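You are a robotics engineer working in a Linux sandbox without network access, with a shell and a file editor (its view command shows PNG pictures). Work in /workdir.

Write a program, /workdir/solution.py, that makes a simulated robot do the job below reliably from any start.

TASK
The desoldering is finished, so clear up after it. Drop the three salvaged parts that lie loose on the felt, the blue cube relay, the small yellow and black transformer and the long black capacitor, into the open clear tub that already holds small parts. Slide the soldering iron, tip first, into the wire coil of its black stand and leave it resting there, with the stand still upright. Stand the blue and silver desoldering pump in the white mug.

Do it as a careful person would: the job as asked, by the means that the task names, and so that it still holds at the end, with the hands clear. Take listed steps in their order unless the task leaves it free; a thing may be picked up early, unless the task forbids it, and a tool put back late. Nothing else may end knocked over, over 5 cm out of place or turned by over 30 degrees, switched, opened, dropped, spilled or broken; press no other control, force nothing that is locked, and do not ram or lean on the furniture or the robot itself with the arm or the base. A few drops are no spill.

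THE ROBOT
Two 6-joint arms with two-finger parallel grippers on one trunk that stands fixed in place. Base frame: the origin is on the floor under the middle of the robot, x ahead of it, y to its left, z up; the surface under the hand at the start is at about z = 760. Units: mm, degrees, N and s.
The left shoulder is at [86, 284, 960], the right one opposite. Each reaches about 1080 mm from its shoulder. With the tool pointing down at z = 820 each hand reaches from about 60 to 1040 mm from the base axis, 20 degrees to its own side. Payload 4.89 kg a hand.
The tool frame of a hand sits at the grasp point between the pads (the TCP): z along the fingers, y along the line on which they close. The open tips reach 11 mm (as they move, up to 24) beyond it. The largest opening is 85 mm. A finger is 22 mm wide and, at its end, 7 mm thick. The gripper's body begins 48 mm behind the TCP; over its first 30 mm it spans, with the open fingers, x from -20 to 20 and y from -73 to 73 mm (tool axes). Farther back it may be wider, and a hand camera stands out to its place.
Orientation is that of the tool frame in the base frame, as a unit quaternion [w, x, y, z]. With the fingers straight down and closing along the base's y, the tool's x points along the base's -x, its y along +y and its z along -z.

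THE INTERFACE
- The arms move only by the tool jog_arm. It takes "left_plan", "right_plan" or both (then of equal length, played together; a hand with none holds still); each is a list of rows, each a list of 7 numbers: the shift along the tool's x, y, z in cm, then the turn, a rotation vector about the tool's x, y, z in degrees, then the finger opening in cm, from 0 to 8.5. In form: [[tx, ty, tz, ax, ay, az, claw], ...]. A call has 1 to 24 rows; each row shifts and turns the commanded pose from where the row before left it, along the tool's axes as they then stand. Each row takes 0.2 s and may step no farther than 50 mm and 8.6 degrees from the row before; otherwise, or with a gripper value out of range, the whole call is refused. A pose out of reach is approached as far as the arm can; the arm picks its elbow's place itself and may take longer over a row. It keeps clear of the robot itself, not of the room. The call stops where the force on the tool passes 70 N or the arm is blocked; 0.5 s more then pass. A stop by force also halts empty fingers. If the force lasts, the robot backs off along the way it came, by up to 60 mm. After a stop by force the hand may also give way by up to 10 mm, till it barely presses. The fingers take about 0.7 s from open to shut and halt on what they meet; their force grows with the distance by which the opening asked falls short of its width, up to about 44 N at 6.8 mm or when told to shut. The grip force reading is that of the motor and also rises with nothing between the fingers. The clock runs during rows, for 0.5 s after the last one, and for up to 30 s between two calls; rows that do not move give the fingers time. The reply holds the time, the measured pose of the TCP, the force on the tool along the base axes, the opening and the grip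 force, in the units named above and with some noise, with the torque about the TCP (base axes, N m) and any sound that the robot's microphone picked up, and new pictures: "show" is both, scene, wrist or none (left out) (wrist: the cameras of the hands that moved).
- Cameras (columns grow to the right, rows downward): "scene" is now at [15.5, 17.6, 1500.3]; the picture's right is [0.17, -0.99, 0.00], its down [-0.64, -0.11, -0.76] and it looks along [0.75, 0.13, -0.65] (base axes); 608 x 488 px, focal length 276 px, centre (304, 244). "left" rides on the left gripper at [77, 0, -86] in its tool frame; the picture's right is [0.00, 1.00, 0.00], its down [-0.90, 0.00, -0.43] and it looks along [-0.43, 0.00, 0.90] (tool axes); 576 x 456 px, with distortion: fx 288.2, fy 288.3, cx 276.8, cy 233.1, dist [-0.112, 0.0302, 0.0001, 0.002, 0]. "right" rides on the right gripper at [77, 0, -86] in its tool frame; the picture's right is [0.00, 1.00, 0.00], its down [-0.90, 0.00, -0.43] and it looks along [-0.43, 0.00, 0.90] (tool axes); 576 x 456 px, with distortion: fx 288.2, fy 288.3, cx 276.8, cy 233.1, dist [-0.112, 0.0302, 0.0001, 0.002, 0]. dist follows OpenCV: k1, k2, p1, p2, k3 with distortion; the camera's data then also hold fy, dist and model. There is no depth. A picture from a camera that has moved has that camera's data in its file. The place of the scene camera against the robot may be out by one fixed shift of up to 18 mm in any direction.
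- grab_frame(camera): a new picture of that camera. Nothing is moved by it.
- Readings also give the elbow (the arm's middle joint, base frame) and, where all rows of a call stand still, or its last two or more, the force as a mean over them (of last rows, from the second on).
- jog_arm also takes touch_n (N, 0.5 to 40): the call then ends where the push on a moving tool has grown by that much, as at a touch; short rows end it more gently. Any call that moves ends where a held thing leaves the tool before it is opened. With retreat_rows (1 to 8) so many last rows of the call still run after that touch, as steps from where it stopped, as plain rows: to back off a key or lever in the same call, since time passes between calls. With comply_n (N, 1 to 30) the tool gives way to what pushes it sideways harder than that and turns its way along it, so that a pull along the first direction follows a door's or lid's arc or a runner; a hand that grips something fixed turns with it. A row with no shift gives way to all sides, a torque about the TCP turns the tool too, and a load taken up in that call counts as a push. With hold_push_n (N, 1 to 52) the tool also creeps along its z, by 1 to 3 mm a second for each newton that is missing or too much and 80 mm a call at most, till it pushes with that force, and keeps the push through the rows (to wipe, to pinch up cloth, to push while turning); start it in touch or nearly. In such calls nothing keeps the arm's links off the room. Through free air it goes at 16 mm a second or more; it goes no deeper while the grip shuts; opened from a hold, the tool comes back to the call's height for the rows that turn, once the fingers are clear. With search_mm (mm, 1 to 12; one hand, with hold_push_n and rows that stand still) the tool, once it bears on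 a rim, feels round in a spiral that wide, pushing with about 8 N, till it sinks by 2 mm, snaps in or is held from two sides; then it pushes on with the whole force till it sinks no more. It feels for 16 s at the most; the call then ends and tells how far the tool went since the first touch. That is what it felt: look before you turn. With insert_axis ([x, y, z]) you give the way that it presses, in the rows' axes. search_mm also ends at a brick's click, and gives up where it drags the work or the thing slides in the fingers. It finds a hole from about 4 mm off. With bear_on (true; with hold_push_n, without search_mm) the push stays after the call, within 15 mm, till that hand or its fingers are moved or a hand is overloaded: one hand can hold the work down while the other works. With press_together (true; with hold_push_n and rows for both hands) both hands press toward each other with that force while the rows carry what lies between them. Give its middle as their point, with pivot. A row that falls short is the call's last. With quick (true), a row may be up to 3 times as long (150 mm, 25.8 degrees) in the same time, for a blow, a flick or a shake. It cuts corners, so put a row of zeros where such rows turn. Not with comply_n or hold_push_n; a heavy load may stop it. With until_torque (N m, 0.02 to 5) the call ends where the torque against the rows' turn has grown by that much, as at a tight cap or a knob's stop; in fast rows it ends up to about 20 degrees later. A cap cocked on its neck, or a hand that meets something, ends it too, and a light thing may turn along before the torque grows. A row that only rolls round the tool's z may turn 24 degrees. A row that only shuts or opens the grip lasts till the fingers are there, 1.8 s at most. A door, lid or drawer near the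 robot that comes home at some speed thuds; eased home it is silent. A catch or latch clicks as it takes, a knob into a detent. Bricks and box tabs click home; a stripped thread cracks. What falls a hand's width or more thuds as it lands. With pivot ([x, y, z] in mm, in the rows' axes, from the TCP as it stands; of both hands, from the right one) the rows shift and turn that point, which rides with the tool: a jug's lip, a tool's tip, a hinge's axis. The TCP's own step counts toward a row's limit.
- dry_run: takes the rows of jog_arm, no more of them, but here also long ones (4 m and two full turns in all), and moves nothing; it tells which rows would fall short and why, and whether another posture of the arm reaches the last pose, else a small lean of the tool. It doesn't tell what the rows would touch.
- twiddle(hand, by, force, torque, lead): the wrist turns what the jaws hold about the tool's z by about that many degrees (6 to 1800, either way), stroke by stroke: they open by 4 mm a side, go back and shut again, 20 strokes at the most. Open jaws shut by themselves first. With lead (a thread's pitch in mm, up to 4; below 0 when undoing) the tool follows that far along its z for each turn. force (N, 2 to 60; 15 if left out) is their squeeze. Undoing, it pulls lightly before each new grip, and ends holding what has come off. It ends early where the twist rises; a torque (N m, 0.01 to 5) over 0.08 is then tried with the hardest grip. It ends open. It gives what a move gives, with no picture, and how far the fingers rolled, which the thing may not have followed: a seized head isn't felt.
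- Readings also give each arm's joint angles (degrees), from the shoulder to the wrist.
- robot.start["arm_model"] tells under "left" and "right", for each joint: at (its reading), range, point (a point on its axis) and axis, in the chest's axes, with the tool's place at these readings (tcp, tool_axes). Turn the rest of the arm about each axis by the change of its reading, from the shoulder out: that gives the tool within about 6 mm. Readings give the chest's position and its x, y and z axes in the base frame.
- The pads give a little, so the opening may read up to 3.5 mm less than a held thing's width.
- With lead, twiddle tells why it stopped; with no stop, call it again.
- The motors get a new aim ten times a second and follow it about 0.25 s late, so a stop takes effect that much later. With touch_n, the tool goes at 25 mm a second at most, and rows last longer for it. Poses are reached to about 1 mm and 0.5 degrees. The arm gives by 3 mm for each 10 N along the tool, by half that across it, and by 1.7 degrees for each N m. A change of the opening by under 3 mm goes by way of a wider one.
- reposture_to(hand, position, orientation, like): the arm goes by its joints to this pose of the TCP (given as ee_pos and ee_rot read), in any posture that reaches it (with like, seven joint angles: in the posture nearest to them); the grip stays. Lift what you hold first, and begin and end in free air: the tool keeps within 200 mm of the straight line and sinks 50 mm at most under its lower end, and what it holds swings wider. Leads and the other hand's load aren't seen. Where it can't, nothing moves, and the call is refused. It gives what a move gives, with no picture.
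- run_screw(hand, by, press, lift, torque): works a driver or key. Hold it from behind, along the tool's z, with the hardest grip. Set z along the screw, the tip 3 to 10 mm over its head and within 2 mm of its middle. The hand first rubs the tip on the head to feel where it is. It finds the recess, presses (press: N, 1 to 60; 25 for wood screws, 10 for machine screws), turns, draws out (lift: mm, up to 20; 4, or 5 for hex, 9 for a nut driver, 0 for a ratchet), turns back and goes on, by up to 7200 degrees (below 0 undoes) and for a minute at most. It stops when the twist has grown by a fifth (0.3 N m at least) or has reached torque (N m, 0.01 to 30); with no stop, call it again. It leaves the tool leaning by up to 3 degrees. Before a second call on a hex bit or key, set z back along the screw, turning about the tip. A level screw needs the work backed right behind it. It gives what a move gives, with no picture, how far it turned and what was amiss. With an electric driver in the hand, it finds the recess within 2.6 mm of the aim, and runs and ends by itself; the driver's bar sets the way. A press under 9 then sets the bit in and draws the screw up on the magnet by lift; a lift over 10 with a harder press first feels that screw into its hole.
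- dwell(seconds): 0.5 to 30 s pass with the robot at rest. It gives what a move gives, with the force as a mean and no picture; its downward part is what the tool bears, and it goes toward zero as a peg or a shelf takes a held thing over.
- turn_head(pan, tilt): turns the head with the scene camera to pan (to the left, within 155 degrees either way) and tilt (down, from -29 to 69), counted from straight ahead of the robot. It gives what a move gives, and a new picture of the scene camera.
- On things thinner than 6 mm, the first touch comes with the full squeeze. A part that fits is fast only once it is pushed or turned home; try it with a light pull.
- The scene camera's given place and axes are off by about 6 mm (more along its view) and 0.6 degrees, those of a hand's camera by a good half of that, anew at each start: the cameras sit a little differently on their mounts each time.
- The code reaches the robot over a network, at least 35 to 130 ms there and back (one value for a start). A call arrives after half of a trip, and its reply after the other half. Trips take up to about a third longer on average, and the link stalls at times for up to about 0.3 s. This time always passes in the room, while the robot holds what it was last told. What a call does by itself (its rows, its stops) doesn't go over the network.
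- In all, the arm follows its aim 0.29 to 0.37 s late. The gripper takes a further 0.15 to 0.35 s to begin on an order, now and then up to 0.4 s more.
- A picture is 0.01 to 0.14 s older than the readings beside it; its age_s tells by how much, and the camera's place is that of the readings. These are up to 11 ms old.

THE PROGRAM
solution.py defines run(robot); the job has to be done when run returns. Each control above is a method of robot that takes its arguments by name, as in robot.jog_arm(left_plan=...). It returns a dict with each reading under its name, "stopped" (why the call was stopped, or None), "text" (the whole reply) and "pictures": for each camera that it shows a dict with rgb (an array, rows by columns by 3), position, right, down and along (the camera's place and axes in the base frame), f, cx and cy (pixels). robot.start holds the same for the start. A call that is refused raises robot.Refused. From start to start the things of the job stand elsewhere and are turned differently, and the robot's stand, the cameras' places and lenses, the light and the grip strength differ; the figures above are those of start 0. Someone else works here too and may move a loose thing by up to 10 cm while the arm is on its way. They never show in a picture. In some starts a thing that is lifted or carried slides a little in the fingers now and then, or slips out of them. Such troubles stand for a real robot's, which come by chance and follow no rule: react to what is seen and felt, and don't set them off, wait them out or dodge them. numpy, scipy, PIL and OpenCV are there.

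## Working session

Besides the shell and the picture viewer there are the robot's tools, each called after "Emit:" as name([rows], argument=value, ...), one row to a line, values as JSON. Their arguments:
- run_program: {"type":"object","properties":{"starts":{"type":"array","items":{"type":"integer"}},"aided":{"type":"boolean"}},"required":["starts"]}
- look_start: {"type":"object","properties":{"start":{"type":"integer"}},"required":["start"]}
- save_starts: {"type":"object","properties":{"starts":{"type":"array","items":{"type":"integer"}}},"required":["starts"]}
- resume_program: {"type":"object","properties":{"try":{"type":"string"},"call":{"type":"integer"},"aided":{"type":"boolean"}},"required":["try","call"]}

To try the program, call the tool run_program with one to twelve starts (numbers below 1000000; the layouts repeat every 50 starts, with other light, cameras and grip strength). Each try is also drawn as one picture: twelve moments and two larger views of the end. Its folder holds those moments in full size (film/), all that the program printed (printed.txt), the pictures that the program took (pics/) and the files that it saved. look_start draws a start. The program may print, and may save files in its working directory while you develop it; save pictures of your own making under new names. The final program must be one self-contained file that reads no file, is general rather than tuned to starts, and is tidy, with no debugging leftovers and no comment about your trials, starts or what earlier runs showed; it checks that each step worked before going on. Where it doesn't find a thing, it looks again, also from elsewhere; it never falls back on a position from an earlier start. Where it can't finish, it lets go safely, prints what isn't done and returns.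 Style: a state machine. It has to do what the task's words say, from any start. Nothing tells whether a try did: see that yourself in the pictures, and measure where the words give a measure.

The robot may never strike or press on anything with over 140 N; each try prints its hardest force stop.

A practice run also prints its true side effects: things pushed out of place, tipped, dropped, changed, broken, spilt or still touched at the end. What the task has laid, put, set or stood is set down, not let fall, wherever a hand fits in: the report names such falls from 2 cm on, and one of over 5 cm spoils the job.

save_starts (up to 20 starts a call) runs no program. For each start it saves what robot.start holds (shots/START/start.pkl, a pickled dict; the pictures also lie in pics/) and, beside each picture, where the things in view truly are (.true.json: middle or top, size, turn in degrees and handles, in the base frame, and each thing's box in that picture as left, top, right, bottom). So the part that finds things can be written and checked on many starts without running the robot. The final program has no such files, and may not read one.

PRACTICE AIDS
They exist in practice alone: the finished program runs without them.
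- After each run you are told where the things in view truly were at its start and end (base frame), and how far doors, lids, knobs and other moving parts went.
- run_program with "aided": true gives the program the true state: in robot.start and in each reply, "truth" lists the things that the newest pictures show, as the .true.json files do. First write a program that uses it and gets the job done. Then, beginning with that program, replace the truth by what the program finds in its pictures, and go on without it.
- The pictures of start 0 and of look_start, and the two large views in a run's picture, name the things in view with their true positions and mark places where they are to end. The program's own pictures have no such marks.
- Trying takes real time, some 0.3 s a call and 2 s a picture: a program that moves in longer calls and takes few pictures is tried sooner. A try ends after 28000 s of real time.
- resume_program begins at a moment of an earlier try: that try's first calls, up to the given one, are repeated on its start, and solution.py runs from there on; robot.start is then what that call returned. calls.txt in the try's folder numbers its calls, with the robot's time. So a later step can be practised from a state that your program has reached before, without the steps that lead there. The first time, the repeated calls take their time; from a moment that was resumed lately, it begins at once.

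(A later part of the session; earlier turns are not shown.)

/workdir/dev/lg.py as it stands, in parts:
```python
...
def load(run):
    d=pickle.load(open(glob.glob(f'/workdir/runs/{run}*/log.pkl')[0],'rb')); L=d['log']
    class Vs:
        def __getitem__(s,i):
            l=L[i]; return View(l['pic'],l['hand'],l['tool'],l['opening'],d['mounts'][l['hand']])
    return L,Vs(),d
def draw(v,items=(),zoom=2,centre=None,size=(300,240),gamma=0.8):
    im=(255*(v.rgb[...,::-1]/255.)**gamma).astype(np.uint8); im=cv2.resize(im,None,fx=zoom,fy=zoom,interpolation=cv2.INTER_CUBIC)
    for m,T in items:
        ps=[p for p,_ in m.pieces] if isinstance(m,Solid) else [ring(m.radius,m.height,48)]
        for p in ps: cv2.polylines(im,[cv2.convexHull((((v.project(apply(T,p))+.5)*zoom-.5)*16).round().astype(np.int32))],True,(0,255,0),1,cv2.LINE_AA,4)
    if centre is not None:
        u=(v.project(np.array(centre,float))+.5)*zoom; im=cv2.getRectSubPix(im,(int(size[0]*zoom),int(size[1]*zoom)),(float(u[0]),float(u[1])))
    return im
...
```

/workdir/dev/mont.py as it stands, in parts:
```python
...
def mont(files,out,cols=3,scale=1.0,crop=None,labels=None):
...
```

```bash
cd /workdir && cat src/g_chores.py src/h_job.py
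```

```text
# ---------------------------------------------------------------- the chores

def pinch(point, R, width, opening):
    """The tool pose, turned like R, that closes on a point with the fingertips just off the felt."""
    tips = TABLE + 2.0 + 11.0 * abs(R[2, 0]) + (opening / 2 + 6.0) * abs(R[2, 1])
    return shift(*point) @ R @ shift(z=(point[2] - tips) / -R[2, 2] - finger_reach(width))


class Chore:
    """One thing and its target."""
    sidesteps = [(0, 0, 0)]

    def eased(self, tool, place):
        """The tool's pose in which the thing is let go, once it bears in a target at `place`."""
        return tool

    def passage(self, seat, way_out, place):
        """The tool's poses before, at and after the seat."""
        eased = self.eased(seat, place)
        return [shift(*self.stops[0] * way_out) @ seat, seat, eased, self.retreat(eased, way_out)]

    def over_target(self, places):
        """Whether the thing was last known to be at or over its target."""
        offset = apply(places[self.thing], self.thing.middle) - places[self.target][:3, 3]
        return np.hypot(*offset[:2]) < self.spread


class PartChore(Chore):
    """A loose part goes into the tub."""
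    target, spread, lift, loosen = TUB, 50.0, 60.0, 8.0
    stops, slack, beyond = (70.0,), 25.0, 0.0

    def __init__(self, thing, width, turns, rolls):
        self.thing, self.text, self.turns, self.rolls = thing, f'the {thing.name} into the tub', turns, rolls
        self.width, self.narrowest, self.opening = width, width - 6, width + 16
        self.leans = [((abs(pitch) + abs(roll)) / 3, downward(yaw, pitch, roll))
                      for yaw, pitch, roll in box(range(0, 360, 20), range(-36, 37, 12), (0, -12, 12, -24, 24))]

    def grips(self, T):
        """Pairs (cost, tool pose) for taking the thing where it lies."""
        point = apply(T, self.thing.middle)
        return [(max(pitch / 3, -pitch / 1.5) + abs(skew) + 1.5 * abs(roll),
                 pinch(point, downward(yaw_of(T) + yaw + skew, pitch, roll), self.width, self.opening))
                for yaw, skew, pitch, roll in box(self.turns, range(-30, 31, 10), range(-24, 49, 8), self.rolls)]

    def seats(self, place, hold):
        """Triples (cost, tool pose at the end, way out) for bringing the thing to a target at `place`."""
        back = shift(*-apply(hold, self.thing.middle))
        return [(cost + (height - 27) * 1.2,
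                 shift(*place[:3, 3] + height * UP + (62 - height) * R[:3, 2] * (1, 1, 0)) @ R @ back,
                 unit(UP - R[:3, 2])) for cost, R in self.leans for height in (27, 36, 46)]

    def retreat(self, seat, way_out):
        return shift(*self.stops[0] * way_out) @ seat


class RodChore(Chore):
    """A long tool is taken from above, with the fingers slanted towards its front end."""
    opening, spread, lift, loosen = 40.0, 160.0, 110.0, 20.0

    def grips(self, T):
        grips = []
        for cost, station, most in self.stations:
            point = apply(T, (station, 0, 0))
            grips += [(cost + (most - slant) / 3, pinch(point, downward(yaw_of(T) + 180, slant), self.width, 0))
                      for slant in range(most, -16, -12)]
            grips += [(cost + 14 + (most - slant) / 3, pinch(point, downward(yaw_of(T), -slant), self.width, 0))
                      for slant in (24, 12, 0, -12)]
        return grips

    def retreat(self, seat, way_out):
        return seat @ shift(z=-60)


class IronChore(RodChore):
    """The iron is slid into the coil until its grip bears on the collar."""
    thing, target, text = IRON, STAND, 'the soldering iron into its stand'
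    width, narrowest, stations = 18.5, 14.0, ((0, 132, 42), (3, 120, 42), (3, 145, 42))
    DEPTH, SAG = 68.0, 8.0
    stops, slack, beyond = (DEPTH + 24, 24.0), 5.0, 7.0
    sidesteps = [(0, 0, 0), *ring(2.5, count=6)]

    def seats(self, place, hold):
        coil = place @ COIL
        return [(abs(roll) / 6, coil @ shift(-self.DEPTH) @ turn(x=roll) @ inverse(hold), coil[:3, 0])
                for roll in range(-90, 91, 10)]

    def rests(self, place):
        """Poses in which the thing may rest in a target at `place`."""
        return [place @ COIL @ shift(z=-2) @ turn(y=sag) @ shift(-self.DEPTH) for sag in (self.SAG / 2, self.SAG)]

    def eased(self, tool, place):
        """The iron has play in the coil; falling through it would tip the light stand over."""
        edge = place @ COIL @ shift(z=-10)
        return edge @ shift(1, 0, -2) @ turn(y=self.SAG) @ inverse(edge) @ tool


class PumpChore(RodChore):
    """The pump is stood on its nozzle, close to leaning on the mug's rim."""
    thing, target, text = PUMP, MUG, 'the desoldering pump into the mug'
    width, narrowest, stations = 21.0, 6.0, ((0, 176, 54), (16, 121, 24))
    FLOOR, LEAN = 8.0, 12.0
    stops, slack, beyond = (112.0,), 12.0, 7.0

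    def seats(self, place, hold):
        return [(abs(roll) / 6, place @ shift(z=self.FLOOR) @ turn(z=yaw) @ turn(y=self.LEAN - 90) @ turn(x=roll)
                 @ inverse(hold), UP) for yaw in range(0, 360, 15) for roll in (0, -40, 40)]

    def rests(self, place):
        """Poses in which the thing may rest in a target at `place`."""
        return [place @ turn(z=yaw) @ shift(24 - 87 * np.tan(np.radians(lean)), 0, self.FLOOR) @ turn(y=lean - 90)
                for lean in (12, 19, 26, 32) for yaw in range(0, 360, 12)]

# ---------------------------------------------------------------- the state machine

class Job:
    """Each state is a method that does one step, checks it and returns the next state.

    begin -> choose -> approach -> grasp -> carry -> align -> lower -> release -> verify -> choose
    ... -> inspect -> finish. A step that fails leads to recover, and on to relocate or set_down.
    """
    HOVER, TRIES = 85.0, 7

    def __init__(self, robot):
        self.robot, self.body = robot, Body(robot)
        self.bench = Bench(self.body)
        self.chores = [PartChore(RELAY, 16.0, (0, 90, 180, 270), (0, -8, 8, -16, 16)),
                       PartChore(TRANSFORMER, 15.0, (0, 90, 180, 270), (0, -8, 8)),
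                       PartChore(CAPACITOR, 12.5, (0, 180), (0, -8, 8)), IronChore(), PumpChore()]
        self.done, self.setbacks, self.inspected = set(), {chore: 0 for chore in self.chores}, False
        self.chore, self.hand, self.watchers, self.failed_grips = self.chores[0], 'left', [], []
        self.grip = self.hold = self.seat = self.way_out = None

    def run(self):
        state = self.begin
        while state:
            try:
                state = state()
            except (Trouble, self.robot.Refused) as trouble:
                print(f'{state.__name__}: {trouble}')
                state = None if state == self.finish else self.recover

    # -- planning

    def best_seat(self, hand, hold):
        """The best (cost, tool pose, way out) at the target for a thing held like this, or None."""
        chore, place = self.chore, self.bench.places[self.chore.target]
        seats = chore.seats(place, hold)
        poses = [chore.passage(T, out, place) for _, T, out in seats]
        for cost, k in self.body.rank(hand, [seat[0] for seat in seats], poses, 1.0, opening=chore.width + chore.loosen,
                                      load=NOTHING, ignore=[chore.thing.name], parked=True):
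            return cost, *seats[k][1:]
        return None

    def best_grip(self):
        """The best (hand, tool pose) for taking the thing, with its target in mind."""
        chore = self.chore
        place = self.bench.places[chore.thing]
        costs, grips = zip(*chore.grips(place))
        costs = costs + 80 * self.bench.clutter(grips, chore.width, chore.opening)
        for failed in self.failed_grips:
            costs += [15 * (sum(gap(G, failed)) < 20) for G in grips]
        poses = [[G @ shift(z=-self.HOVER), G, shift(z=chore.lift) @ G] for G in grips]
        options = []
        for hand in HANDS:
            for cost, k in self.body.rank(hand, costs, poses, 1.0, 20 if isinstance(chore, RodChore) else 1,
                                          opening=chore.opening, pads=False, ignore=[chore.thing.name], parked=True):
                seat = self.best_seat(hand, inverse(grips[k]) @ place)
                if seat:
                    options.append((cost + seat[0], hand, k))
        if not options:
            raise Trouble(f'no room to take the {chore.thing.name}')
        _, hand, k = min(options)
        return hand, grips[k]

    # -- what is in the hand

    def holding(self):
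        return self.hold is not None and self.body.width(self.hand) > self.chore.narrowest

    def check_hold(self):
        if not self.holding():
            raise Trouble(f'the {self.chore.thing.name} is not in the hand')

    def set_hold(self, hold):
        self.hold = hold
        self.body.load[self.hand] = NOTHING if hold is None else moved(hold, self.chore.thing.balls)

    def measure_hold(self, views):
        """Take from the pictures how a long tool lies in the fingers now; a thin grip is off its axis."""
        chore = self.chore
        views = [view.without(self.bench.places[chore.target], chore.target.solids) for view in views]
        off = (chore.width - self.body.width(self.hand)) / 2
        self.set_hold(chore.thing.in_fingers(views, self.body.tool(self.hand), self.hold, (-off, off) if off > 2 else [0]))

    def let_go(self):
        """Open the fingers just clear of the thing, and remember where it left them."""
        body, hand = self.body, self.hand
        if self.hold is not None:
            self.bench.places[self.chore.thing] = body.tool(hand) @ self.hold
        self.set_hold(None)
        body.set_claw(hand, max(body.width(hand), self.chore.width) + self.chore.loosen)

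    def lay_down(self):
        """Lower the thing until it bears on something, and leave it there."""
        body, hand = self.body, self.hand
        balls = moved(body.tool(hand), body.load[hand])
        body.slide(hand, shift(z=TABLE - 4 - np.min(balls[:, 2] - balls[:, 3])) @ body.tool(hand), 4, touch_n=3)
        self.let_go()
        body.slide(hand, body.tool(hand) @ shift(z=-60))

    def feel_in(self, sidestep):
        """Move gently to the seat, this far beside the line. Returns whether the thing got there."""
        body, chore, hand = self.body, self.chore, self.hand
        across = unit(np.cross(self.way_out, (1, 0, 0)))
        seat = shift(*sidestep[0] * across + sidestep[1] * np.cross(across, self.way_out)) @ self.seat
        body.slide(hand, shift(*14 * self.way_out) @ seat, 5, touch_n=3)
        met = body.slide(hand, shift(*-chore.beyond * self.way_out) @ seat, 1.5, touch_n=2.2)
        self.check_hold()
        return dot(body.tool(hand)[:3, 3] - seat[:3, 3], self.way_out) < chore.slack and (met or not chore.beyond)

    # -- checks by eye

    def watch(self):
        """New views from the watching cameras, without the fingers that work."""
        body, hand = self.body, self.hand
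        return [body.look(watcher).without(body.tool(hand), finger_solids(body.width(hand))) for watcher in self.watchers]

    def line_up(self, stop):
        """Look at the target and the thing, and correct until they are in line. False if that takes a new plan."""
        body, chore, hand = self.body, self.chore, self.hand
        for _ in range(4):
            views = self.watch()
            self.check_hold()
            if isinstance(chore, RodChore):
                self.measure_hold(views)
            views = [view.without(body.tool(hand) @ self.hold, chore.thing.solids) for view in views]
            in_view = chore.target.showing(views, self.bench.places[chore.target])
            if in_view and not self.bench.update(chore.target, views):
                return False
            _, self.seat, self.way_out = min(chore.seats(self.bench.places[chore.target], self.hold),
                                             key=lambda seat: sum(gap(seat[1], self.seat)))
            goal = shift(*stop * self.way_out) @ self.seat
            distance, angle = gap(body.tool(hand), goal)
            if distance > 25 or angle > 15:
                return False
            body.settle(hand, goal)
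            if distance < 5 and angle < 3 or chore.target is TUB:
                return True
        return False

    def resting(self, views):
        """Whether the views show the target upright, and the thing in it or else gone from the felt."""
        chore, thing = self.chore, self.chore.thing
        if not self.bench.update(chore.target, views):
            return False
        place = self.bench.places[chore.target]
        if chore.target is TUB:
            return not self.bench.search(thing, views, around(place[:3, 3], 200), strictness=1.5)
        expected = max(chore.rests(place), key=lambda T: thing.quality(views, T, alone=False))
        T = thing.fit_free(views, expected)
        if thing.quality(views, T, alone=False) < 0.45 or gap(T, expected)[0] > 25:
            return False
        self.bench.note(thing, T)
        return True

    def confirmed(self):
        """Whether the thing is seen to rest in its target, from one side or another."""
        return any(self.resting(views) for views in self.bench.glances(self.chore.target, [self.hand, OTHER[self.hand]]))

    # -- states

    def begin(self):
        for hand in HANDS:
            T = self.body.tool(hand)
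            self.body.slide(hand, shift(z=max(HIGH - T[2, 3], 1)) @ T, 36)
        self.bench.survey((STAND, TUB, MUG, IRON, PUMP) + PARTS)
        return self.choose

    def choose(self):
        left = [c for c in self.chores if c not in self.done and self.setbacks[c] < self.TRIES]
        if not left:
            return self.finish if self.inspected else self.inspect
        self.chore = left[0]
        return self.approach if {self.chore.thing, self.chore.target} <= self.bench.sure else self.relocate

    def approach(self):
        """Hover over the thing, and follow it until the view from there agrees with the plan."""
        body, chore = self.body, self.chore
        for looks in range(6):
            hand, self.grip = self.best_grip()
            hover = self.grip @ shift(z=-self.HOVER)
            distance, angle = gap(body.tool(hand), hover)
            if looks and hand == self.hand and distance < 25 and angle < 25:
                body.slide(hand, hover)
                return self.grasp
            self.hand = hand
            body.park(OTHER[hand])
            body.set_claw(hand, chore.opening)
            body.travel(hand, hover)
            self.bench.views.append(body.look(hand))
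            if not self.bench.update(chore.thing, self.bench.views[-1:]):
                raise Trouble(f'the {chore.thing.name} is no longer there')
        raise Trouble(f'the {chore.thing.name} does not stay in one place')

    def grasp(self):
        body, chore, hand = self.body, self.chore, self.hand
        place = self.bench.places[chore.thing]
        hold = inverse(self.grip) @ place
        for height, options in ((32, {}), (0, dict(step=5, touch_n=4))):
            if body.slide(hand, place @ inverse(hold) @ shift(z=-height), **options):
                raise Trouble(f'the fingers met something on the way to the {chore.thing.name}')
            quality, seen = chore.thing.track([body.look(hand)], place)
            if quality < chore.thing.least or gap(seen, place)[0] > 6:
                raise Trouble(f'the {chore.thing.name} has moved')
            place = seen
        body.settle(hand, place @ inverse(hold))
        body.set_claw(hand, 0)
        if not chore.narrowest < body.width(hand) < chore.width + 8:
            raise Trouble(f'the fingers did not close on the {chore.thing.name}')
        self.set_hold(inverse(body.tool(hand)) @ place)
        self.bench.take(chore.thing)
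        if body.slide(hand, shift(z=chore.lift) @ body.tool(hand)):
            raise Trouble(f'the {chore.thing.name} did not come up')
        self.check_hold()
        return self.carry

    def carry(self):
        """Bring the thing before its target."""
        self.body.park(OTHER[self.hand])
        seat = self.best_seat(self.hand, self.hold)
        if not seat:
            raise Trouble(f'no room at the {self.chore.target.name}')
        _, self.seat, self.way_out = seat
        self.body.travel(self.hand, shift(*self.chore.stops[0] * self.way_out) @ self.seat, 24)
        self.check_hold()
        return self.align

    def align(self):
        """Have the free hand watch a long tool from the side, and line the thing up before its target."""
        body, chore, hand = self.body, self.chore, self.hand
        self.watchers = [hand]
        if isinstance(chore, RodChore):
            across = unit(np.cross(self.seat[:3, 2] if chore.target is MUG else self.way_out, UP))
            point = (body.tool(hand) @ self.hold)[:3, 3] - 20 * self.way_out
            body.reserved[hand] = chore.passage(self.seat, self.way_out, self.bench.places[chore.target])
            if any(body.gaze(OTHER[hand], point, [across - 0.7 * UP, -across - 0.7 * UP], far) for far in (170, 240)):
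                self.watchers.append(OTHER[hand])
            body.reserved[hand] = []
        if not self.line_up(chore.stops[0]):
            raise Trouble(f'the {chore.thing.name} is not in line with the {chore.target.name}')
        return self.lower

    def lower(self):
        """Go in, looking again on the way where the fit is close, and the last bit by feel."""
        body, chore, hand = self.body, self.chore, self.hand
        start = body.tool(hand)[:3, 3]
        in_line = all(not body.slide(hand, shift(*stop * self.way_out) @ self.seat, 5, touch_n=3) and self.line_up(stop)
                      for stop in chore.stops[1:])
        if in_line and any(self.feel_in(sidestep) for sidestep in chore.sidesteps):
            return self.release
        self.check_hold()
        T = body.tool(hand)
        body.slide(hand, shift(*dot(start - T[:3, 3], self.way_out) * self.way_out) @ T)
        raise Trouble(f'the {chore.thing.name} did not come to bear in the {chore.target.name}')

    def release(self):
        body, chore, hand = self.body, self.chore, self.hand
        body.settle(hand, chore.eased(body.tool(hand), self.bench.places[chore.target]), 4)
        self.let_go()
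        if isinstance(chore, RodChore):
            body.room.put(chore.thing.name, moved(self.bench.places[chore.thing], chore.thing.balls))
        if body.slide(hand, chore.retreat(body.tool(hand), self.way_out)):
            raise Trouble(f'the hand did not come clear of the {chore.thing.name}')
        return self.verify

    def verify(self):
        if not self.resting(self.watch()) and not self.confirmed():
            raise Trouble(f'the {self.chore.thing.name} is not seen in the {self.chore.target.name}')
        self.done.add(self.chore)
        return self.choose

    def recover(self):
        """Count the setback. Go on with what is in the hand, or free the hand and doubt the thing's place."""
        body, chore, hand = self.body, self.chore, self.hand
        self.setbacks[chore] += 1
        body.reserved[hand] = []
        self.failed_grips += [self.grip] if self.grip is not None else []
        if self.setbacks[chore] > self.TRIES + 2:
            return self.finish
        if self.holding():
            afresh = self.setbacks[chore] % 4 == 0 or self.setbacks[chore] >= self.TRIES
            return self.set_down if afresh else self.relocate
        self.let_go()
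        if body.judge(hand, [body.tool(hand)])[0] < 40:
            body.slide(hand, body.tool(hand) @ shift(z=-60))
        self.bench.sure.discard(chore.thing)
        return self.choose

    def relocate(self):
        """Look again for whichever of the thing and its target is in doubt."""
        chore, bench, hands = self.chore, self.bench, [self.hand, OTHER[self.hand]]
        bench.locate(chore.target, hands[::-1] if self.holding() else hands)
        if self.holding():
            return self.carry
        if chore.thing in bench.places and chore.over_target(bench.places) and self.confirmed():
            self.done.add(chore)
            return self.choose
        bench.locate(chore.thing, hands)
        return self.approach

    def set_down(self):
        """Put the thing back where it was taken, or below the hand if there is no way there."""
        above = shift(z=50) @ self.bench.places[self.chore.thing] @ inverse(self.hold)
        if self.body.route(self.hand, above) is not None:
            self.body.travel(self.hand, above, 24)
        self.lay_down()
        return self.choose

    def inspect(self):
        """A last look at the long tools, which later work may have disturbed."""
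        self.inspected = True
        for self.chore in [c for c in self.chores if c in self.done and isinstance(c, RodChore)]:
            if not self.confirmed():
                self.done.remove(self.chore)
                self.bench.sure.discard(self.chore.thing)
        return self.choose

    def finish(self):
        for chore in self.chores:
            if chore not in self.done:
                print('Not done:', chore.text)
        if self.holding():
            self.lay_down()
        for hand in HANDS:
            self.body.park(hand)
        return None


def run(robot):
    Job(robot).run()
```

```bash
cd /workdir && cat dev/trace.py dev/plan.py dev/tr.sh dev/sh.py dev/lg.py dev/mv.py dev/ed.py dev/build.py; ls runs | tail -8; ls runs/024_start3
```

```text
# ---- dev tracing
import pickle, time, sys, functools
sys.path.insert(0,'/workdir/dev')
np.set_printoptions(precision=1,suppress=True,linewidth=200)
_LOG=[]; _JOG=[]; _F=open('trace.txt','w'); _T={}; _t0=time.time(); _J={}
def _p(*a): print(f'[{time.time()-_t0:4.0f}|{_J["job"].body.state["time_s"]:5.1f}|c{_J.get("n",0)}]',*a,file=_F,flush=True)
_NAMES={'relay':'blue relay','transformer':'small yellow transformer','capacitor':'long black capacitor','iron':'soldering iron','pump':'blue desoldering pump','stand':'soldering iron stand','tub':'clear parts tub','mug':'mug'}
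def _err(m,T):
    t=_T.get(_NAMES[m.name])
    if t is None or T is None or 'centre' not in t: return ''
    c=np.array(t['centre']); y=t['yaw']
    if m is MUG: c=c-19*heading(y)
    if m is STAND: c=c-13.5*heading(y+90)
    if m is CAPACITOR: y+=90
    mid={'iron':(120.5,0,0),'pump':(104,0,0)}.get(m.name,(0,0,0)); sym=getattr(m,'symmetry',1e-6)
    return 'err',np.r_[(apply(T,mid)-c)[:3 if m.name in('iron','pump') else 2],(yaw_of(T)-y+sym/2)%sym-sym/2],'tilt',t.get('tilt')
class _R:
    def __init__(s,r): s.r=r; s.start=r.start; s.Refused=r.Refused
    def __getattr__(s,n):
        def call(**k):
            _J['n']=_J.get('n',0)+1
            o=getattr(s.r,n)(**k)
            for t in o.get('truth') or []: _T[t['name']]=t
            if n=='grab_frame':
                b=_J['job'].body; h=k['camera']
                _LOG.append(dict(tag=_J.get('state'),hand=h,pic=o['pictures'][h],tool=b.tool(h),opening=b.width(h),truth=o.get('truth'),mount=b.mounts[h],call=_J['n'],hold=_J['job'].hold,chore=_J['job'].chore and _J['job'].chore.thing.name,holder=_J['job'].hand))
            if n=='jog_arm':
                h='left' if 'left_plan' in k else 'right'; f=np.array(o[h+'_contact_force'])
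                _JOG.append(dict(call=_J['n'],hand=h,rows=k[h+'_plan'],pos=o[h+'_ee_pos'],q=o[h+'_joint angles'],f=f,w=o[h+'_width'],stopped=o['stopped'],text=o['text']))
                snd=[l for l in o['text'].split('\n') if 'sound' in l.lower() or 'heard' in l.lower()]
                if o['stopped'] or np.abs(f).max()>3.5 or snd or 'touch_n' in k: _p('  jog',h,np.array(o[h+'_ee_pos']),'F',f,'w',o[h+'_width'],(o['stopped'] or '')[:110],*snd)
            return o
        return call
def _wrap(cls,name,fmt):
    f=getattr(cls,name)
    @functools.wraps(f)
    def g(s,*a,**k):
        o=f(s,*a,**k); t=fmt(s,o,*a,**k)
        if t: _p('  '+name,*t)
        return o
    setattr(cls,name,g)
for _c in (Solid,Vessel):
    _wrap(_c,'find',lambda s,o,*a,**k:(s.name,f'{o[0]:.2f}',None if o[1] is None else np.r_[o[1][:2,3],yaw_of(o[1])],*_err(s,o[1])))
_wrap(Solid,'track',lambda s,o,*a,**k:(s.name,f'{o[0]:.2f}',*_err(s,o[1])))
_wrap(Job,'carry',lambda s,o:('seat',s.seat[:3,3],'z',s.seat[:3,2]*10))
_wrap(Body,'set_claw',lambda s,o,h,w:(h,round(w),'->',s.width(h)) if w==0 else None)
_wrap(Body,'gaze',lambda s,o,h,p,*a,**k:(h,o,o and (s.tool(h)@s.mounts[h])[:3,3]-p))
_wrap(Job,'best_grip',lambda s,o:(o[0],o[1][:3,3],'yaw',round(yaw_of(o[1])),'pitch',round(np.degrees(np.arcsin(o[1][2,0]))),'roll',round(np.degrees(np.arcsin(o[1][2,1])))))
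_wrap(Job,'measure_hold',lambda s,o,*a:('tip',s.hold[:3,3],'axis',np.degrees(np.arcsin(s.hold[2:3,0])),*_err(s.chore.thing,s.body.tool(s.hand)@s.hold)))
_wrap(Job,'feel_in',lambda s,o,*a:(bool(o),round(dot(s.body.tool(s.hand)[:3,3]-s.seat[:3,3],s.way_out),1)))
_wrap(Job,'resting',lambda s,o,*a:(o,))
_wrap(Tool,'fit_free',lambda s,o,V,T,*a:(s.name,f'{s.quality(V,o,False):.2f}','moved',np.array(gap(o,T)),'elev',round(np.degrees(np.arcsin(o[2,0]))),*_err(s,o)))
_lower=Job.lower
def _l(s):
    if s.chore.thing is IRON:
        o=s.robot.dwell(seconds=10); _p('  cord F(side,back,up)',np.round(100*np.array(o[s.hand+'_mean force'])@s.bench.places[STAND][:3,:3]))
    return _lower(s)
_l.__name__='lower'; Job.lower=_l
def _state(name):
    f=getattr(Job,name)
    @functools.wraps(f)
    def g(s):
        _J['state']=name; _p(name.upper(),s.chore.thing.name if s.chore else '')
        try: return f(s)
        except Exception as e: _p('!!',repr(e)); raise
    setattr(Job,name,g)
for _n in 'begin approach grasp carry align lower release verify recover relocate set_down inspect finish'.split():
    if hasattr(Job,_n): _state(_n)
def run(robot):
    job=_J['job']=Job(_R(robot))
    try:
        exec(open('/workdir/dev/hook.py').read(),globals(),dict(job=job)); job.run()
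    finally:
        _p('END'); pickle.dump(dict(log=_LOG,jog=_JOG,mounts=job.body.mounts,height=getattr(job.body.room,'height',None)),open('log.pkl','wb'))
from sol import *
import pickle,sys,time; from tab import truth
np.set_printoptions(precision=0,suppress=True,linewidth=200)
N={'relay':'blue relay','transformer':'small yellow transformer','capacitor':'long black capacitor','iron':'soldering iron','pump':'blue desoldering pump','stand':'soldering iron stand','tub':'clear parts tub','mug':'mug'}
def true_pose(m,t):
    t=t[N[m.name]]; c=np.array(t['centre'],float); y=t['yaw']
    if m is MUG: c=c-19*heading(y)
    if m is STAND: c=c-13.5*heading(y+90)
    if m is CAPACITOR: y+=90
    c[2]=TABLE+getattr(m,'rest',0)
    return shift(*c)@turn(z=y)@shift(-{'iron':120.5,'pump':104}.get(m.name,0))
class Fake:
    class Refused(Exception): pass
    def __init__(s,n): s.start=pickle.load(open(f'/workdir/shots/{n}/start.pkl','rb'))
def put(b,h,T):
    q=b.arms[h].joints(T); x,y,z,w=Rotation.from_matrix(T[:3,:3]).as_quat()
    b.state=dict(b.state,**{h+'_ee_pos':T[:3,3],h+'_ee_rot':[w,x,y,z],h+'_joint angles':np.insert(q,2,0),h+'_width':b.claw[h],'stopped':None})
def make(n,edit=None):
    J=Job(Fake(n)); b=J.body; t=truth(n); R=b.room
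    if edit: edit(t)
    R.cells=floor_grid(R.X0,R.X1,R.Y0,R.Y1,TABLE,8); R.height=np.zeros(R.cells.shape[:2])
    st=t[N['stand']]; t0=truth(0); s0=t0[N['stand']]
    B=shift(*st['centre'][:2])@turn(z=st['yaw']-s0['yaw'])@shift(*-np.array(s0['centre'][:2]))
    P=apply(inverse(B),R.cells)
    for x0,x1,y0,y1,h in ((484,830,443,900,392),(830,900,500,900,392),(830,940,275,385,110),(840,940,505,595,80),(990,1110,-230,-70,90),(770,850,-900,-480,150),(735,795,-180,-120,50),(825,880,-290,-235,50),(752,808,-428,-372,45),(580,750,-800,-690,90)):
        R.height[(P[...,0]>x0)&(P[...,0]<x1)&(P[...,1]>y0)&(P[...,1]<y1)]=h
    m0=R.measure; R.measure=lambda *a:None
    for m in (STAND,TUB,MUG,IRON,PUMP)+PARTS:
        if N[m.name] in t: J.bench.note(m,true_pose(m,t))
    m0(R.things.values())
    J.bench.clutter=lambda g,*a:np.zeros(len(g))
    def follow(h,poses,step,**k): put(b,h,poses[-1]); b.rows=getattr(b,'rows',0)+len(poses)
    b.follow=follow; b.look=lambda h:None
    def claw(h,w): b.claw[h]=w; put(b,h,b.tool(h))
    b.set_claw=claw
    for h in HANDS: put(b,h,shift(380,400*SIDE[h],HIGH)@downward(180))
    return J
def test(n,edit=None,only=None):
    J=make(n,edit); b=J.body; out=[]
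    for c in J.chores:
        if only and c.thing.name not in only: continue
        J.chore=c; txt=c.thing.name[:4]
        try:
            if c.thing not in J.bench.places or c.target not in J.bench.places: out.append(txt+' -'); continue
            h,G=J.best_grip(); J.hand=h; txt+=f' {h[0]} p{np.degrees(np.arcsin(G[2,0])):.0f}'+(f'r{np.degrees(np.arcsin(G[2,1])):.0f}' if abs(G[2,1])>.01 else '')
            b.park(OTHER[h]); b.set_claw(h,c.opening); b.travel(h,G@shift(z=-J.HOVER)); put(b,h,G); b.set_claw(h,c.width)
            J.set_hold(inverse(G)@J.bench.places[c.thing]); J.bench.take(c.thing); put(b,h,shift(z=c.lift)@G)
            txt+=f' c{J.best_seat(h,J.hold)[0]:.0f}'
            J.carry()
            if isinstance(c,RodChore):
                J.line_up=lambda s:True; J.align(); txt+=f' w{len(J.watchers)}'
                b.room.put(c.thing.name,moved(J.seat@J.hold,c.thing.balls))
            put(b,h,J.seat); b.set_claw(h,c.width+c.loosen); J.set_hold(None)
            put(b,h,c.retreat(J.seat,J.way_out))
        except Trouble as e:
            txt+=' !!'+str(e); J.hand and J.set_hold(None)
            for h in HANDS: put(b,h,shift(380,400*SIDE[h],HIGH)@downward(180))
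        out.append(txt)
    try:
        for h in HANDS: b.park(h)
    except Trouble as e: out.append('!!park')
    return ' | '.join(out)
if __name__=='__main__':
    from multiprocessing import Pool
    S=[int(a) for a in sys.argv[1:]] or range(30)
    with Pool(2) as p:
        for n,r in zip(S,p.imap(test,S)): print(n,r)
#!/bin/bash
# tr.sh run from-pattern nlines
f=/workdir/runs/$1/trace.txt
n=$(grep -n -m1 -- "$2" $f | cut -d: -f1)
tail -n +$n $f | head -n $3 | sed -e 's/stopped in row \([0-9]*\) ([a-z]* hand): the force on the tool changed.*/TOUCH \1/' -e 's/^\[ *[0-9]*| *\([0-9]*\)\.[0-9]|\(c[0-9]*\)\]/\2/' -e 's/  */ /g' | cut -c1-140
from lg import *
# sh.py run call call ... [run call ...] : montage of logged views
ims=[];lab=[]
for a in sys.argv[1:]:
    if 'start' in a: L,V,d=load(a); I={l['call']:i for i,l in enumerate(L)}; r=a
    else: ims.append(draw(V[I[int(a)]],zoom=1)); lab.append(r[-7:]+' c'+a)
mont(ims,'../view/a.png',3,labels=lab)
from sol import *
import pickle,sys,glob; from mont import mont
np.set_printoptions(precision=1,suppress=True,linewidth=200)
def load(run):
    d=pickle.load(open(glob.glob(f'/workdir/runs/{run}*/log.pkl')[0],'rb')); L=d['log']
    class Vs:
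        def __getitem__(s,i):
            l=L[i]; return View(l['pic'],l['hand'],l['tool'],l['opening'],d['mounts'][l['hand']])
    return L,Vs(),d
def draw(v,items=(),zoom=2,centre=None,size=(300,240),gamma=0.8):
    im=(255*(v.rgb[...,::-1]/255.)**gamma).astype(np.uint8); im=cv2.resize(im,None,fx=zoom,fy=zoom,interpolation=cv2.INTER_CUBIC)
    for m,T in items:
        ps=[p for p,_ in m.pieces] if isinstance(m,Solid) else [ring(m.radius,m.height,48)]
        for p in ps: cv2.polylines(im,[cv2.convexHull((((v.project(apply(T,p))+.5)*zoom-.5)*16).round().astype(np.int32))],True,(0,255,0),1,cv2.LINE_AA,4)
    if centre is not None:
        u=(v.project(np.array(centre,float))+.5)*zoom; im=cv2.getRectSubPix(im,(int(size[0]*zoom),int(size[1]*zoom)),(float(u[0]),float(u[1])))
    return im
def idx(L): return [(i,l['call'],l['tag'],l['chore'],l['hand']) for i,l in enumerate(L)]
from lg import *
# mv.py run... : when did things move (from truth in aided logs)
for run in sys.argv[1:]:
    L,V,d=load(run); last={}; print(run)
    for l in L:
        for t in l['truth'] or []:
            n=t['name']
            if 'centre' not in t or 'moves' in t or any(w in n for w in('capacitor','relay','chip','slug','transformer','resistor','cord','lid','fuse','diode','transistor','choke')) or n in('soldering iron','blue desoldering pump'): continue
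            c=np.array(t['centre'])
            if n in last and np.linalg.norm(c-last[n][0])>3.5: print('  ',n,last[n][0],'->',c,'calls',last[n][1],l['call'],l['tag'],l['chore'])
            last[n]=(c,l['call'])
def sub(p,*pairs):
    p=p if p[0]=='/' else '/workdir/src/'+p; s=open(p).read()
    for a,b in pairs:
        assert s.count(a)==1,(p,a,s.count(a)); s=s.replace(a,b)
    open(p,'w').write(s)
def cut(p,a,b,new):
    p=p if p[0]=='/' else '/workdir/src/'+p; s=open(p).read(); assert s.count(a)==1,(a,s.count(a)); i=s.index(a); j=s.index(b,i) if b else len(s)
    open(p,'w').write(s[:i]+new+s[j:])
import sys,glob
parts=sorted(glob.glob('/workdir/src/*.py'))
txt='\n'.join(open(p).read().rstrip('\n')+'\n' for p in parts if not (len(sys.argv)>2 and p.split('/')[-1][0] in sys.argv[2]))
txt=txt.replace('\n\n\n\n','\n\n\n')
open('/workdir/dev/sol.py','w').write(txt)
if len(sys.argv)>1 and sys.argv[1]!='-': txt+='\n\n'+open(sys.argv[1]).read()
open('/workdir/solution.py','w').write(txt)
020_start2
021_start2
022_start2
023_start2
024_start1
024_start2
024_start3
024_start6
calls.txt
film
film.png
log.pkl
pics
printed.txt
solution.py
trace.txt
```

```bash
cd /workdir && dev/tr.sh 024_start3 "APPROACH relay" 24; cd dev; cat > t19.py <<'E'
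from lg import *
L,V,d=load('024_start3')
for j in d['jog']:
    if 48<=j['call']<=60: print(j['call'],j['hand'],len(j['rows']),np.array(j['pos']),j['f'],j['w'])
for l in L:
    if 45<=l['call']<=62:
        print(l['call'],l['tag'],[(t['name'][:12],t['centre']) for t in l['truth'] if t['name'] in('clear parts tub','blue relay')])
        if l['call']==52: print(np.round(l['tool'],2))
E
python t19.py
```

```text
c35 APPROACH relay
c35 best_grip right [649.3 336.1 788.5] yaw 89 pitch 16 roll 0
c39 track relay 0.96 err [ 0.3 -0.5 0. ] tilt 0
c39 best_grip right [622.9 344.7 790. ] yaw -30 pitch 48 roll -11
c47 track relay 0.73 err [0.5 0.3 7.2] tilt 0
c47 best_grip right [626.4 346.2 788.4] yaw -23 pitch 48 roll -5
c48 GRASP relay
c50 track relay 0.76 err [ 1.7 -0.7 1.2] tilt 0
c51 jog right [627.8 348.2 787.3] F [-0.4 0.2 0. ] w 32.6 
c52 track relay 0.83 err [ 0.8 -0.7 0. ] tilt 0
c54 set_claw right 0 -> 16.9
c55 CARRY relay
c57 carry seat [647.3 262.3 826.9] z [ 0.4 2. -9.8]
c57 ALIGN relay
c58 find tub 0.11 [639. 252. 0.] err [0. 9. 0.] tilt 0
c58 find tub 0.61 [639. 244. 0.] err [0. 1. 0.] tilt 0
c59 LOWER relay
c60 jog right [637.9 241.7 841.2] F [ 0. -0.1 -0.2] w 16.9 
c61 jog right [637.7 241.6 827.1] F [-0.5 0.2 -0.6] w 16.9 
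c61 feel_in True 0.3
c61 RELEASE relay
c63 VERIFY relay
c64 find tub 0.60 [639. 244. 0.] err [0. 1. 0.] tilt 0
c64 find relay 0.00 None
48 right 1 [563.7 359.1 844.1] [-0.2 -0.1 -0.1] 32.6
49 right 4 [603.8 350.6 810.4] [ 0.2 -0.3  1.1] 32.6
51 right 7 [627.8 348.2 787.3] [-0.4  0.2  0. ] 32.6
53 right 1 [627.6 348.4 789. ] [ 0.   0.  -0.2] 32.6
54 right 2 [627.5 347.5 788.9] [0.5 0.5 0.2] 16.9
55 right 4 [627.7 348.1 849.7] [-0.2  0.3 -0.3] 16.9
56 right 16 [655.6 300.2 853.3] [0.5 0.7 0.3] 16.9
57 right 15 [645.3 255.2 896.4] [ 0.3 -0.4 -0.1] 16.9
59 right 2 [637.4 234.7 895.7] [ 0.  -0.9 -0.4] 16.9
60 right 12 [637.9 241.7 841.2] [ 0.  -0.1 -0.2] 16.9
47 approach [('clear parts ', [647.0, 263.0, 788.0]), ('blue relay', [649.0, 341.0, 767.0])]
50 grasp [('clear parts ', [647.0, 263.0, 788.0]), ('blue relay', [649.0, 341.0, 767.0])]
52 grasp [('clear parts ', [647.0, 263.0, 788.0]), ('blue relay', [649.0, 341.0, 767.0])]
[[  0.6  -0.4   0.7 627.8]
 [ -0.3  -0.9  -0.2 348.2]
 [  0.7  -0.1  -0.7 787.3]
 [  0.    0.    0.    1. ]]
58 align [('clear parts ', [639.0, 243.0, 788.0]), ('blue relay', [646.0, 263.0, 866.0])]
```

View /workdir/runs/024_start3/film.png

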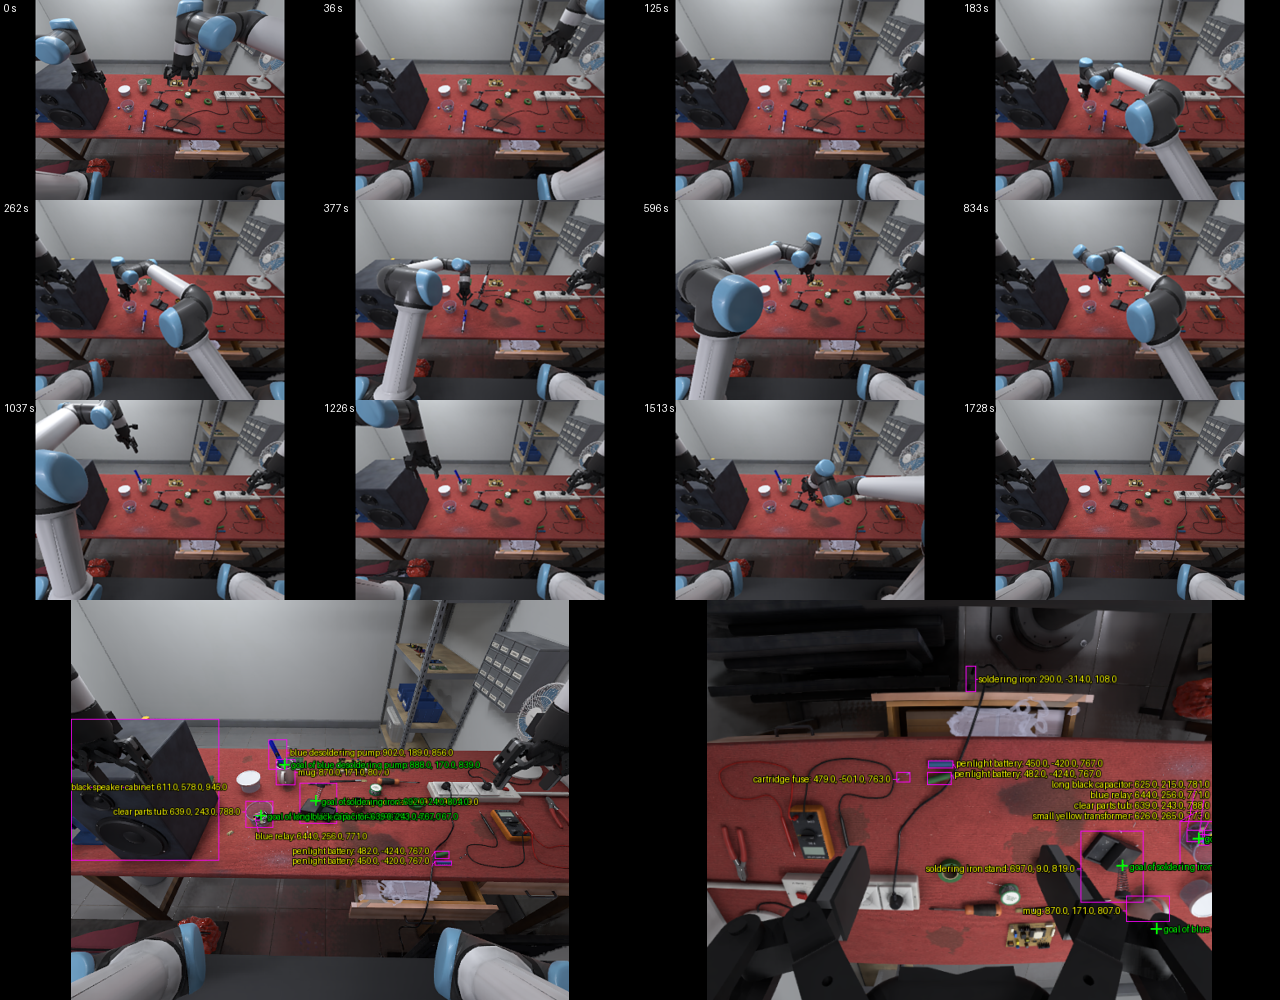

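```bash
cd /workdir/dev && python - <<'E'
from lg import *
L,V,d=load('024_start3')
for l in L:
    if l['chore'] in('iron','pump'):
        c=[t for t in l['truth'] if 'cord' in t['name'] or 'lead' in t['name']]
        print(l['call'],l['tag'],l['chore'],l['hand'],[{k:v for k,v in t.items() if k not in('box','boxes')} for t in c][:1] if l['tag']=='verify' else '')
E
```

```text
109 approach iron left 
112 grasp iron left 
114 grasp iron left 
122 align iron left 
123 align iron right 
127 lower iron left 
128 lower iron right 
135 verify iron left [{'name': 'soldering iron cord', 'centre': [789.0, -225.0, 820.0], 'corners': [[952.0, -60.0, 982.0], [808.0, -14.0, 763.0], [625.0, -497.0, 763.0], [766.0, -540.0, 814.0]], 'top_z': 1015.0}]
136 verify iron right [{'name': 'soldering iron cord', 'centre': [789.0, -225.0, 820.0], 'corners': [[952.0, -60.0, 982.0], [808.0, -14.0, 763.0], [625.0, -497.0, 763.0], [766.0, -540.0, 814.0]], 'top_z': 1015.0}]
141 approach pump left 
144 grasp pump left 
146 grasp pump left 
153 relocate pump left 
156 approach pump left 
159 grasp pump left 
161 grasp pump left 
171 align pump left 
172 align pump right 
178 verify pump left []
179 verify pump right []
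185 inspect iron left 
187 inspect iron left 
189 inspect iron left 
193 inspect iron right 
195 inspect iron right 
197 inspect iron right 
201 inspect pump left 
204 relocate iron left 
206 relocate iron left 
208 relocate iron left 
212 relocate iron right 
214 relocate iron right 
216 relocate iron right 
220 relocate iron left 
222 relocate iron left 
225 relocate iron left 
228 relocate iron right 
230 relocate iron right 
233 relocate iron right 
234 relocate iron left 
236 relocate iron right 
238 relocate iron left 
240 relocate iron left 
243 relocate iron right 
245 relocate iron right 
248 relocate iron left 
251 relocate iron left 
254 relocate iron right 
257 relocate iron right 
261 relocate iron left 
263 relocate iron left 
265 relocate iron left 
269 relocate iron right 
271 relocate iron right 
273 relocate iron right 
277 relocate iron left 
279 relocate iron left 
282 relocate iron left 
285 relocate iron right 
287 relocate iron right 
290 relocate iron right 
291 relocate iron left 
293 relocate iron right 
295 relocate iron left 
297 relocate iron left 
300 relocate iron right 
302 relocate iron right 
305 relocate iron left 
308 relocate iron left 
311 relocate iron right 
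314 relocate iron right 
318 relocate iron left 
320 relocate iron left 
322 relocate iron left 
326 relocate iron right 
328 relocate iron right 
330 relocate iron right 
334 relocate iron left 
336 relocate iron left 
339 relocate iron left 
342 relocate iron right 
344 relocate iron right 
346 relocate iron right 
347 relocate iron left 
350 relocate iron right 
352 relocate iron left 
354 relocate iron left 
357 relocate iron right 
359 relocate iron right 
362 relocate iron left 
365 relocate iron left 
368 relocate iron right 
371 relocate iron right 
375 relocate iron left 
377 relocate iron left 
379 relocate iron left 
383 relocate iron right 
385 relocate iron right 
387 relocate iron right 
391 relocate iron left 
393 relocate iron left 
396 relocate iron left 
399 relocate iron right 
401 relocate iron right 
403 relocate iron right 
404 relocate iron left 
407 relocate iron right 
409 relocate iron left 
411 relocate iron left 
414 relocate iron right 
416 relocate iron right 
419 relocate iron left 
422 relocate iron left 
425 relocate iron right 
428 relocate iron right 
432 relocate iron left 
434 relocate iron left 
436 relocate iron left 
440 relocate iron right 
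442 relocate iron right 
444 relocate iron right 
448 relocate iron left 
450 relocate iron left 
453 relocate iron left 
456 relocate iron right 
458 relocate iron right 
460 relocate iron right 
461 relocate iron left 
464 relocate iron right 
466 relocate iron left 
468 relocate iron left 
471 relocate iron right 
473 relocate iron right 
476 relocate iron left 
479 relocate iron left 
482 relocate iron right 
485 relocate iron right 
489 relocate iron left 
491 relocate iron left 
493 relocate iron left 
497 relocate iron right 
499 relocate iron right 
501 relocate iron right 
505 relocate iron left 
507 relocate iron left 
510 relocate iron left 
513 relocate iron right 
515 relocate iron right 
517 relocate iron right 
518 relocate iron left 
521 relocate iron right 
523 relocate iron left 
525 relocate iron left 
528 relocate iron right 
530 relocate iron right 
533 relocate iron left 
536 relocate iron left 
539 relocate iron right 
542 relocate iron right 
546 relocate iron left 
548 relocate iron left 
550 relocate iron left 
554 relocate iron right 
556 relocate iron right 
558 relocate iron right 
562 relocate iron left 
```

```bash
cd /workdir/dev && python - <<'E'
from lg import *
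ims=[];lab=[]
for r in ('024_start1','024_start2','024_start3','024_start6'):
    L,V,d=load(r)
    ks=[i for i,l in enumerate(L) if l['chore']=='iron' and l['tag'] in('verify','inspect')][:3]
    for i in ks: ims.append(draw(V[i],zoom=1)); lab.append(r[-6:]+' c%d'%L[i]['call'])
    l=L[ks[0]]; T={t['name']:t for k in ks[:2] for t in L[k]['truth']}
    ir=T['soldering iron']; c=T.get('soldering iron cord')
    print(r,ir['centre'],ir['yaw'],c and (c['corners'],c['top_z']))
mont(ims,'../view/a.png',3,labels=lab)
E
```

```text
024_start1 [574.0, 172.0, 903.0] 152.0 None
024_start2 [779.0, -70.0, 903.0] -27.0 None
024_start3 [779.0, -18.0, 903.0] -27.0 ([[952.0, -60.0, 982.0], [808.0, -14.0, 763.0], [625.0, -497.0, 763.0], [766.0, -540.0, 814.0]], 1015.0)
024_start6 [827.0, -19.0, 903.0] -27.0 ([[930.0, -79.0, 1010.0], [807.0, -33.0, 784.0], [671.0, -525.0, 766.0], [816.0, -540.0, 814.0]], 1011.0)
```

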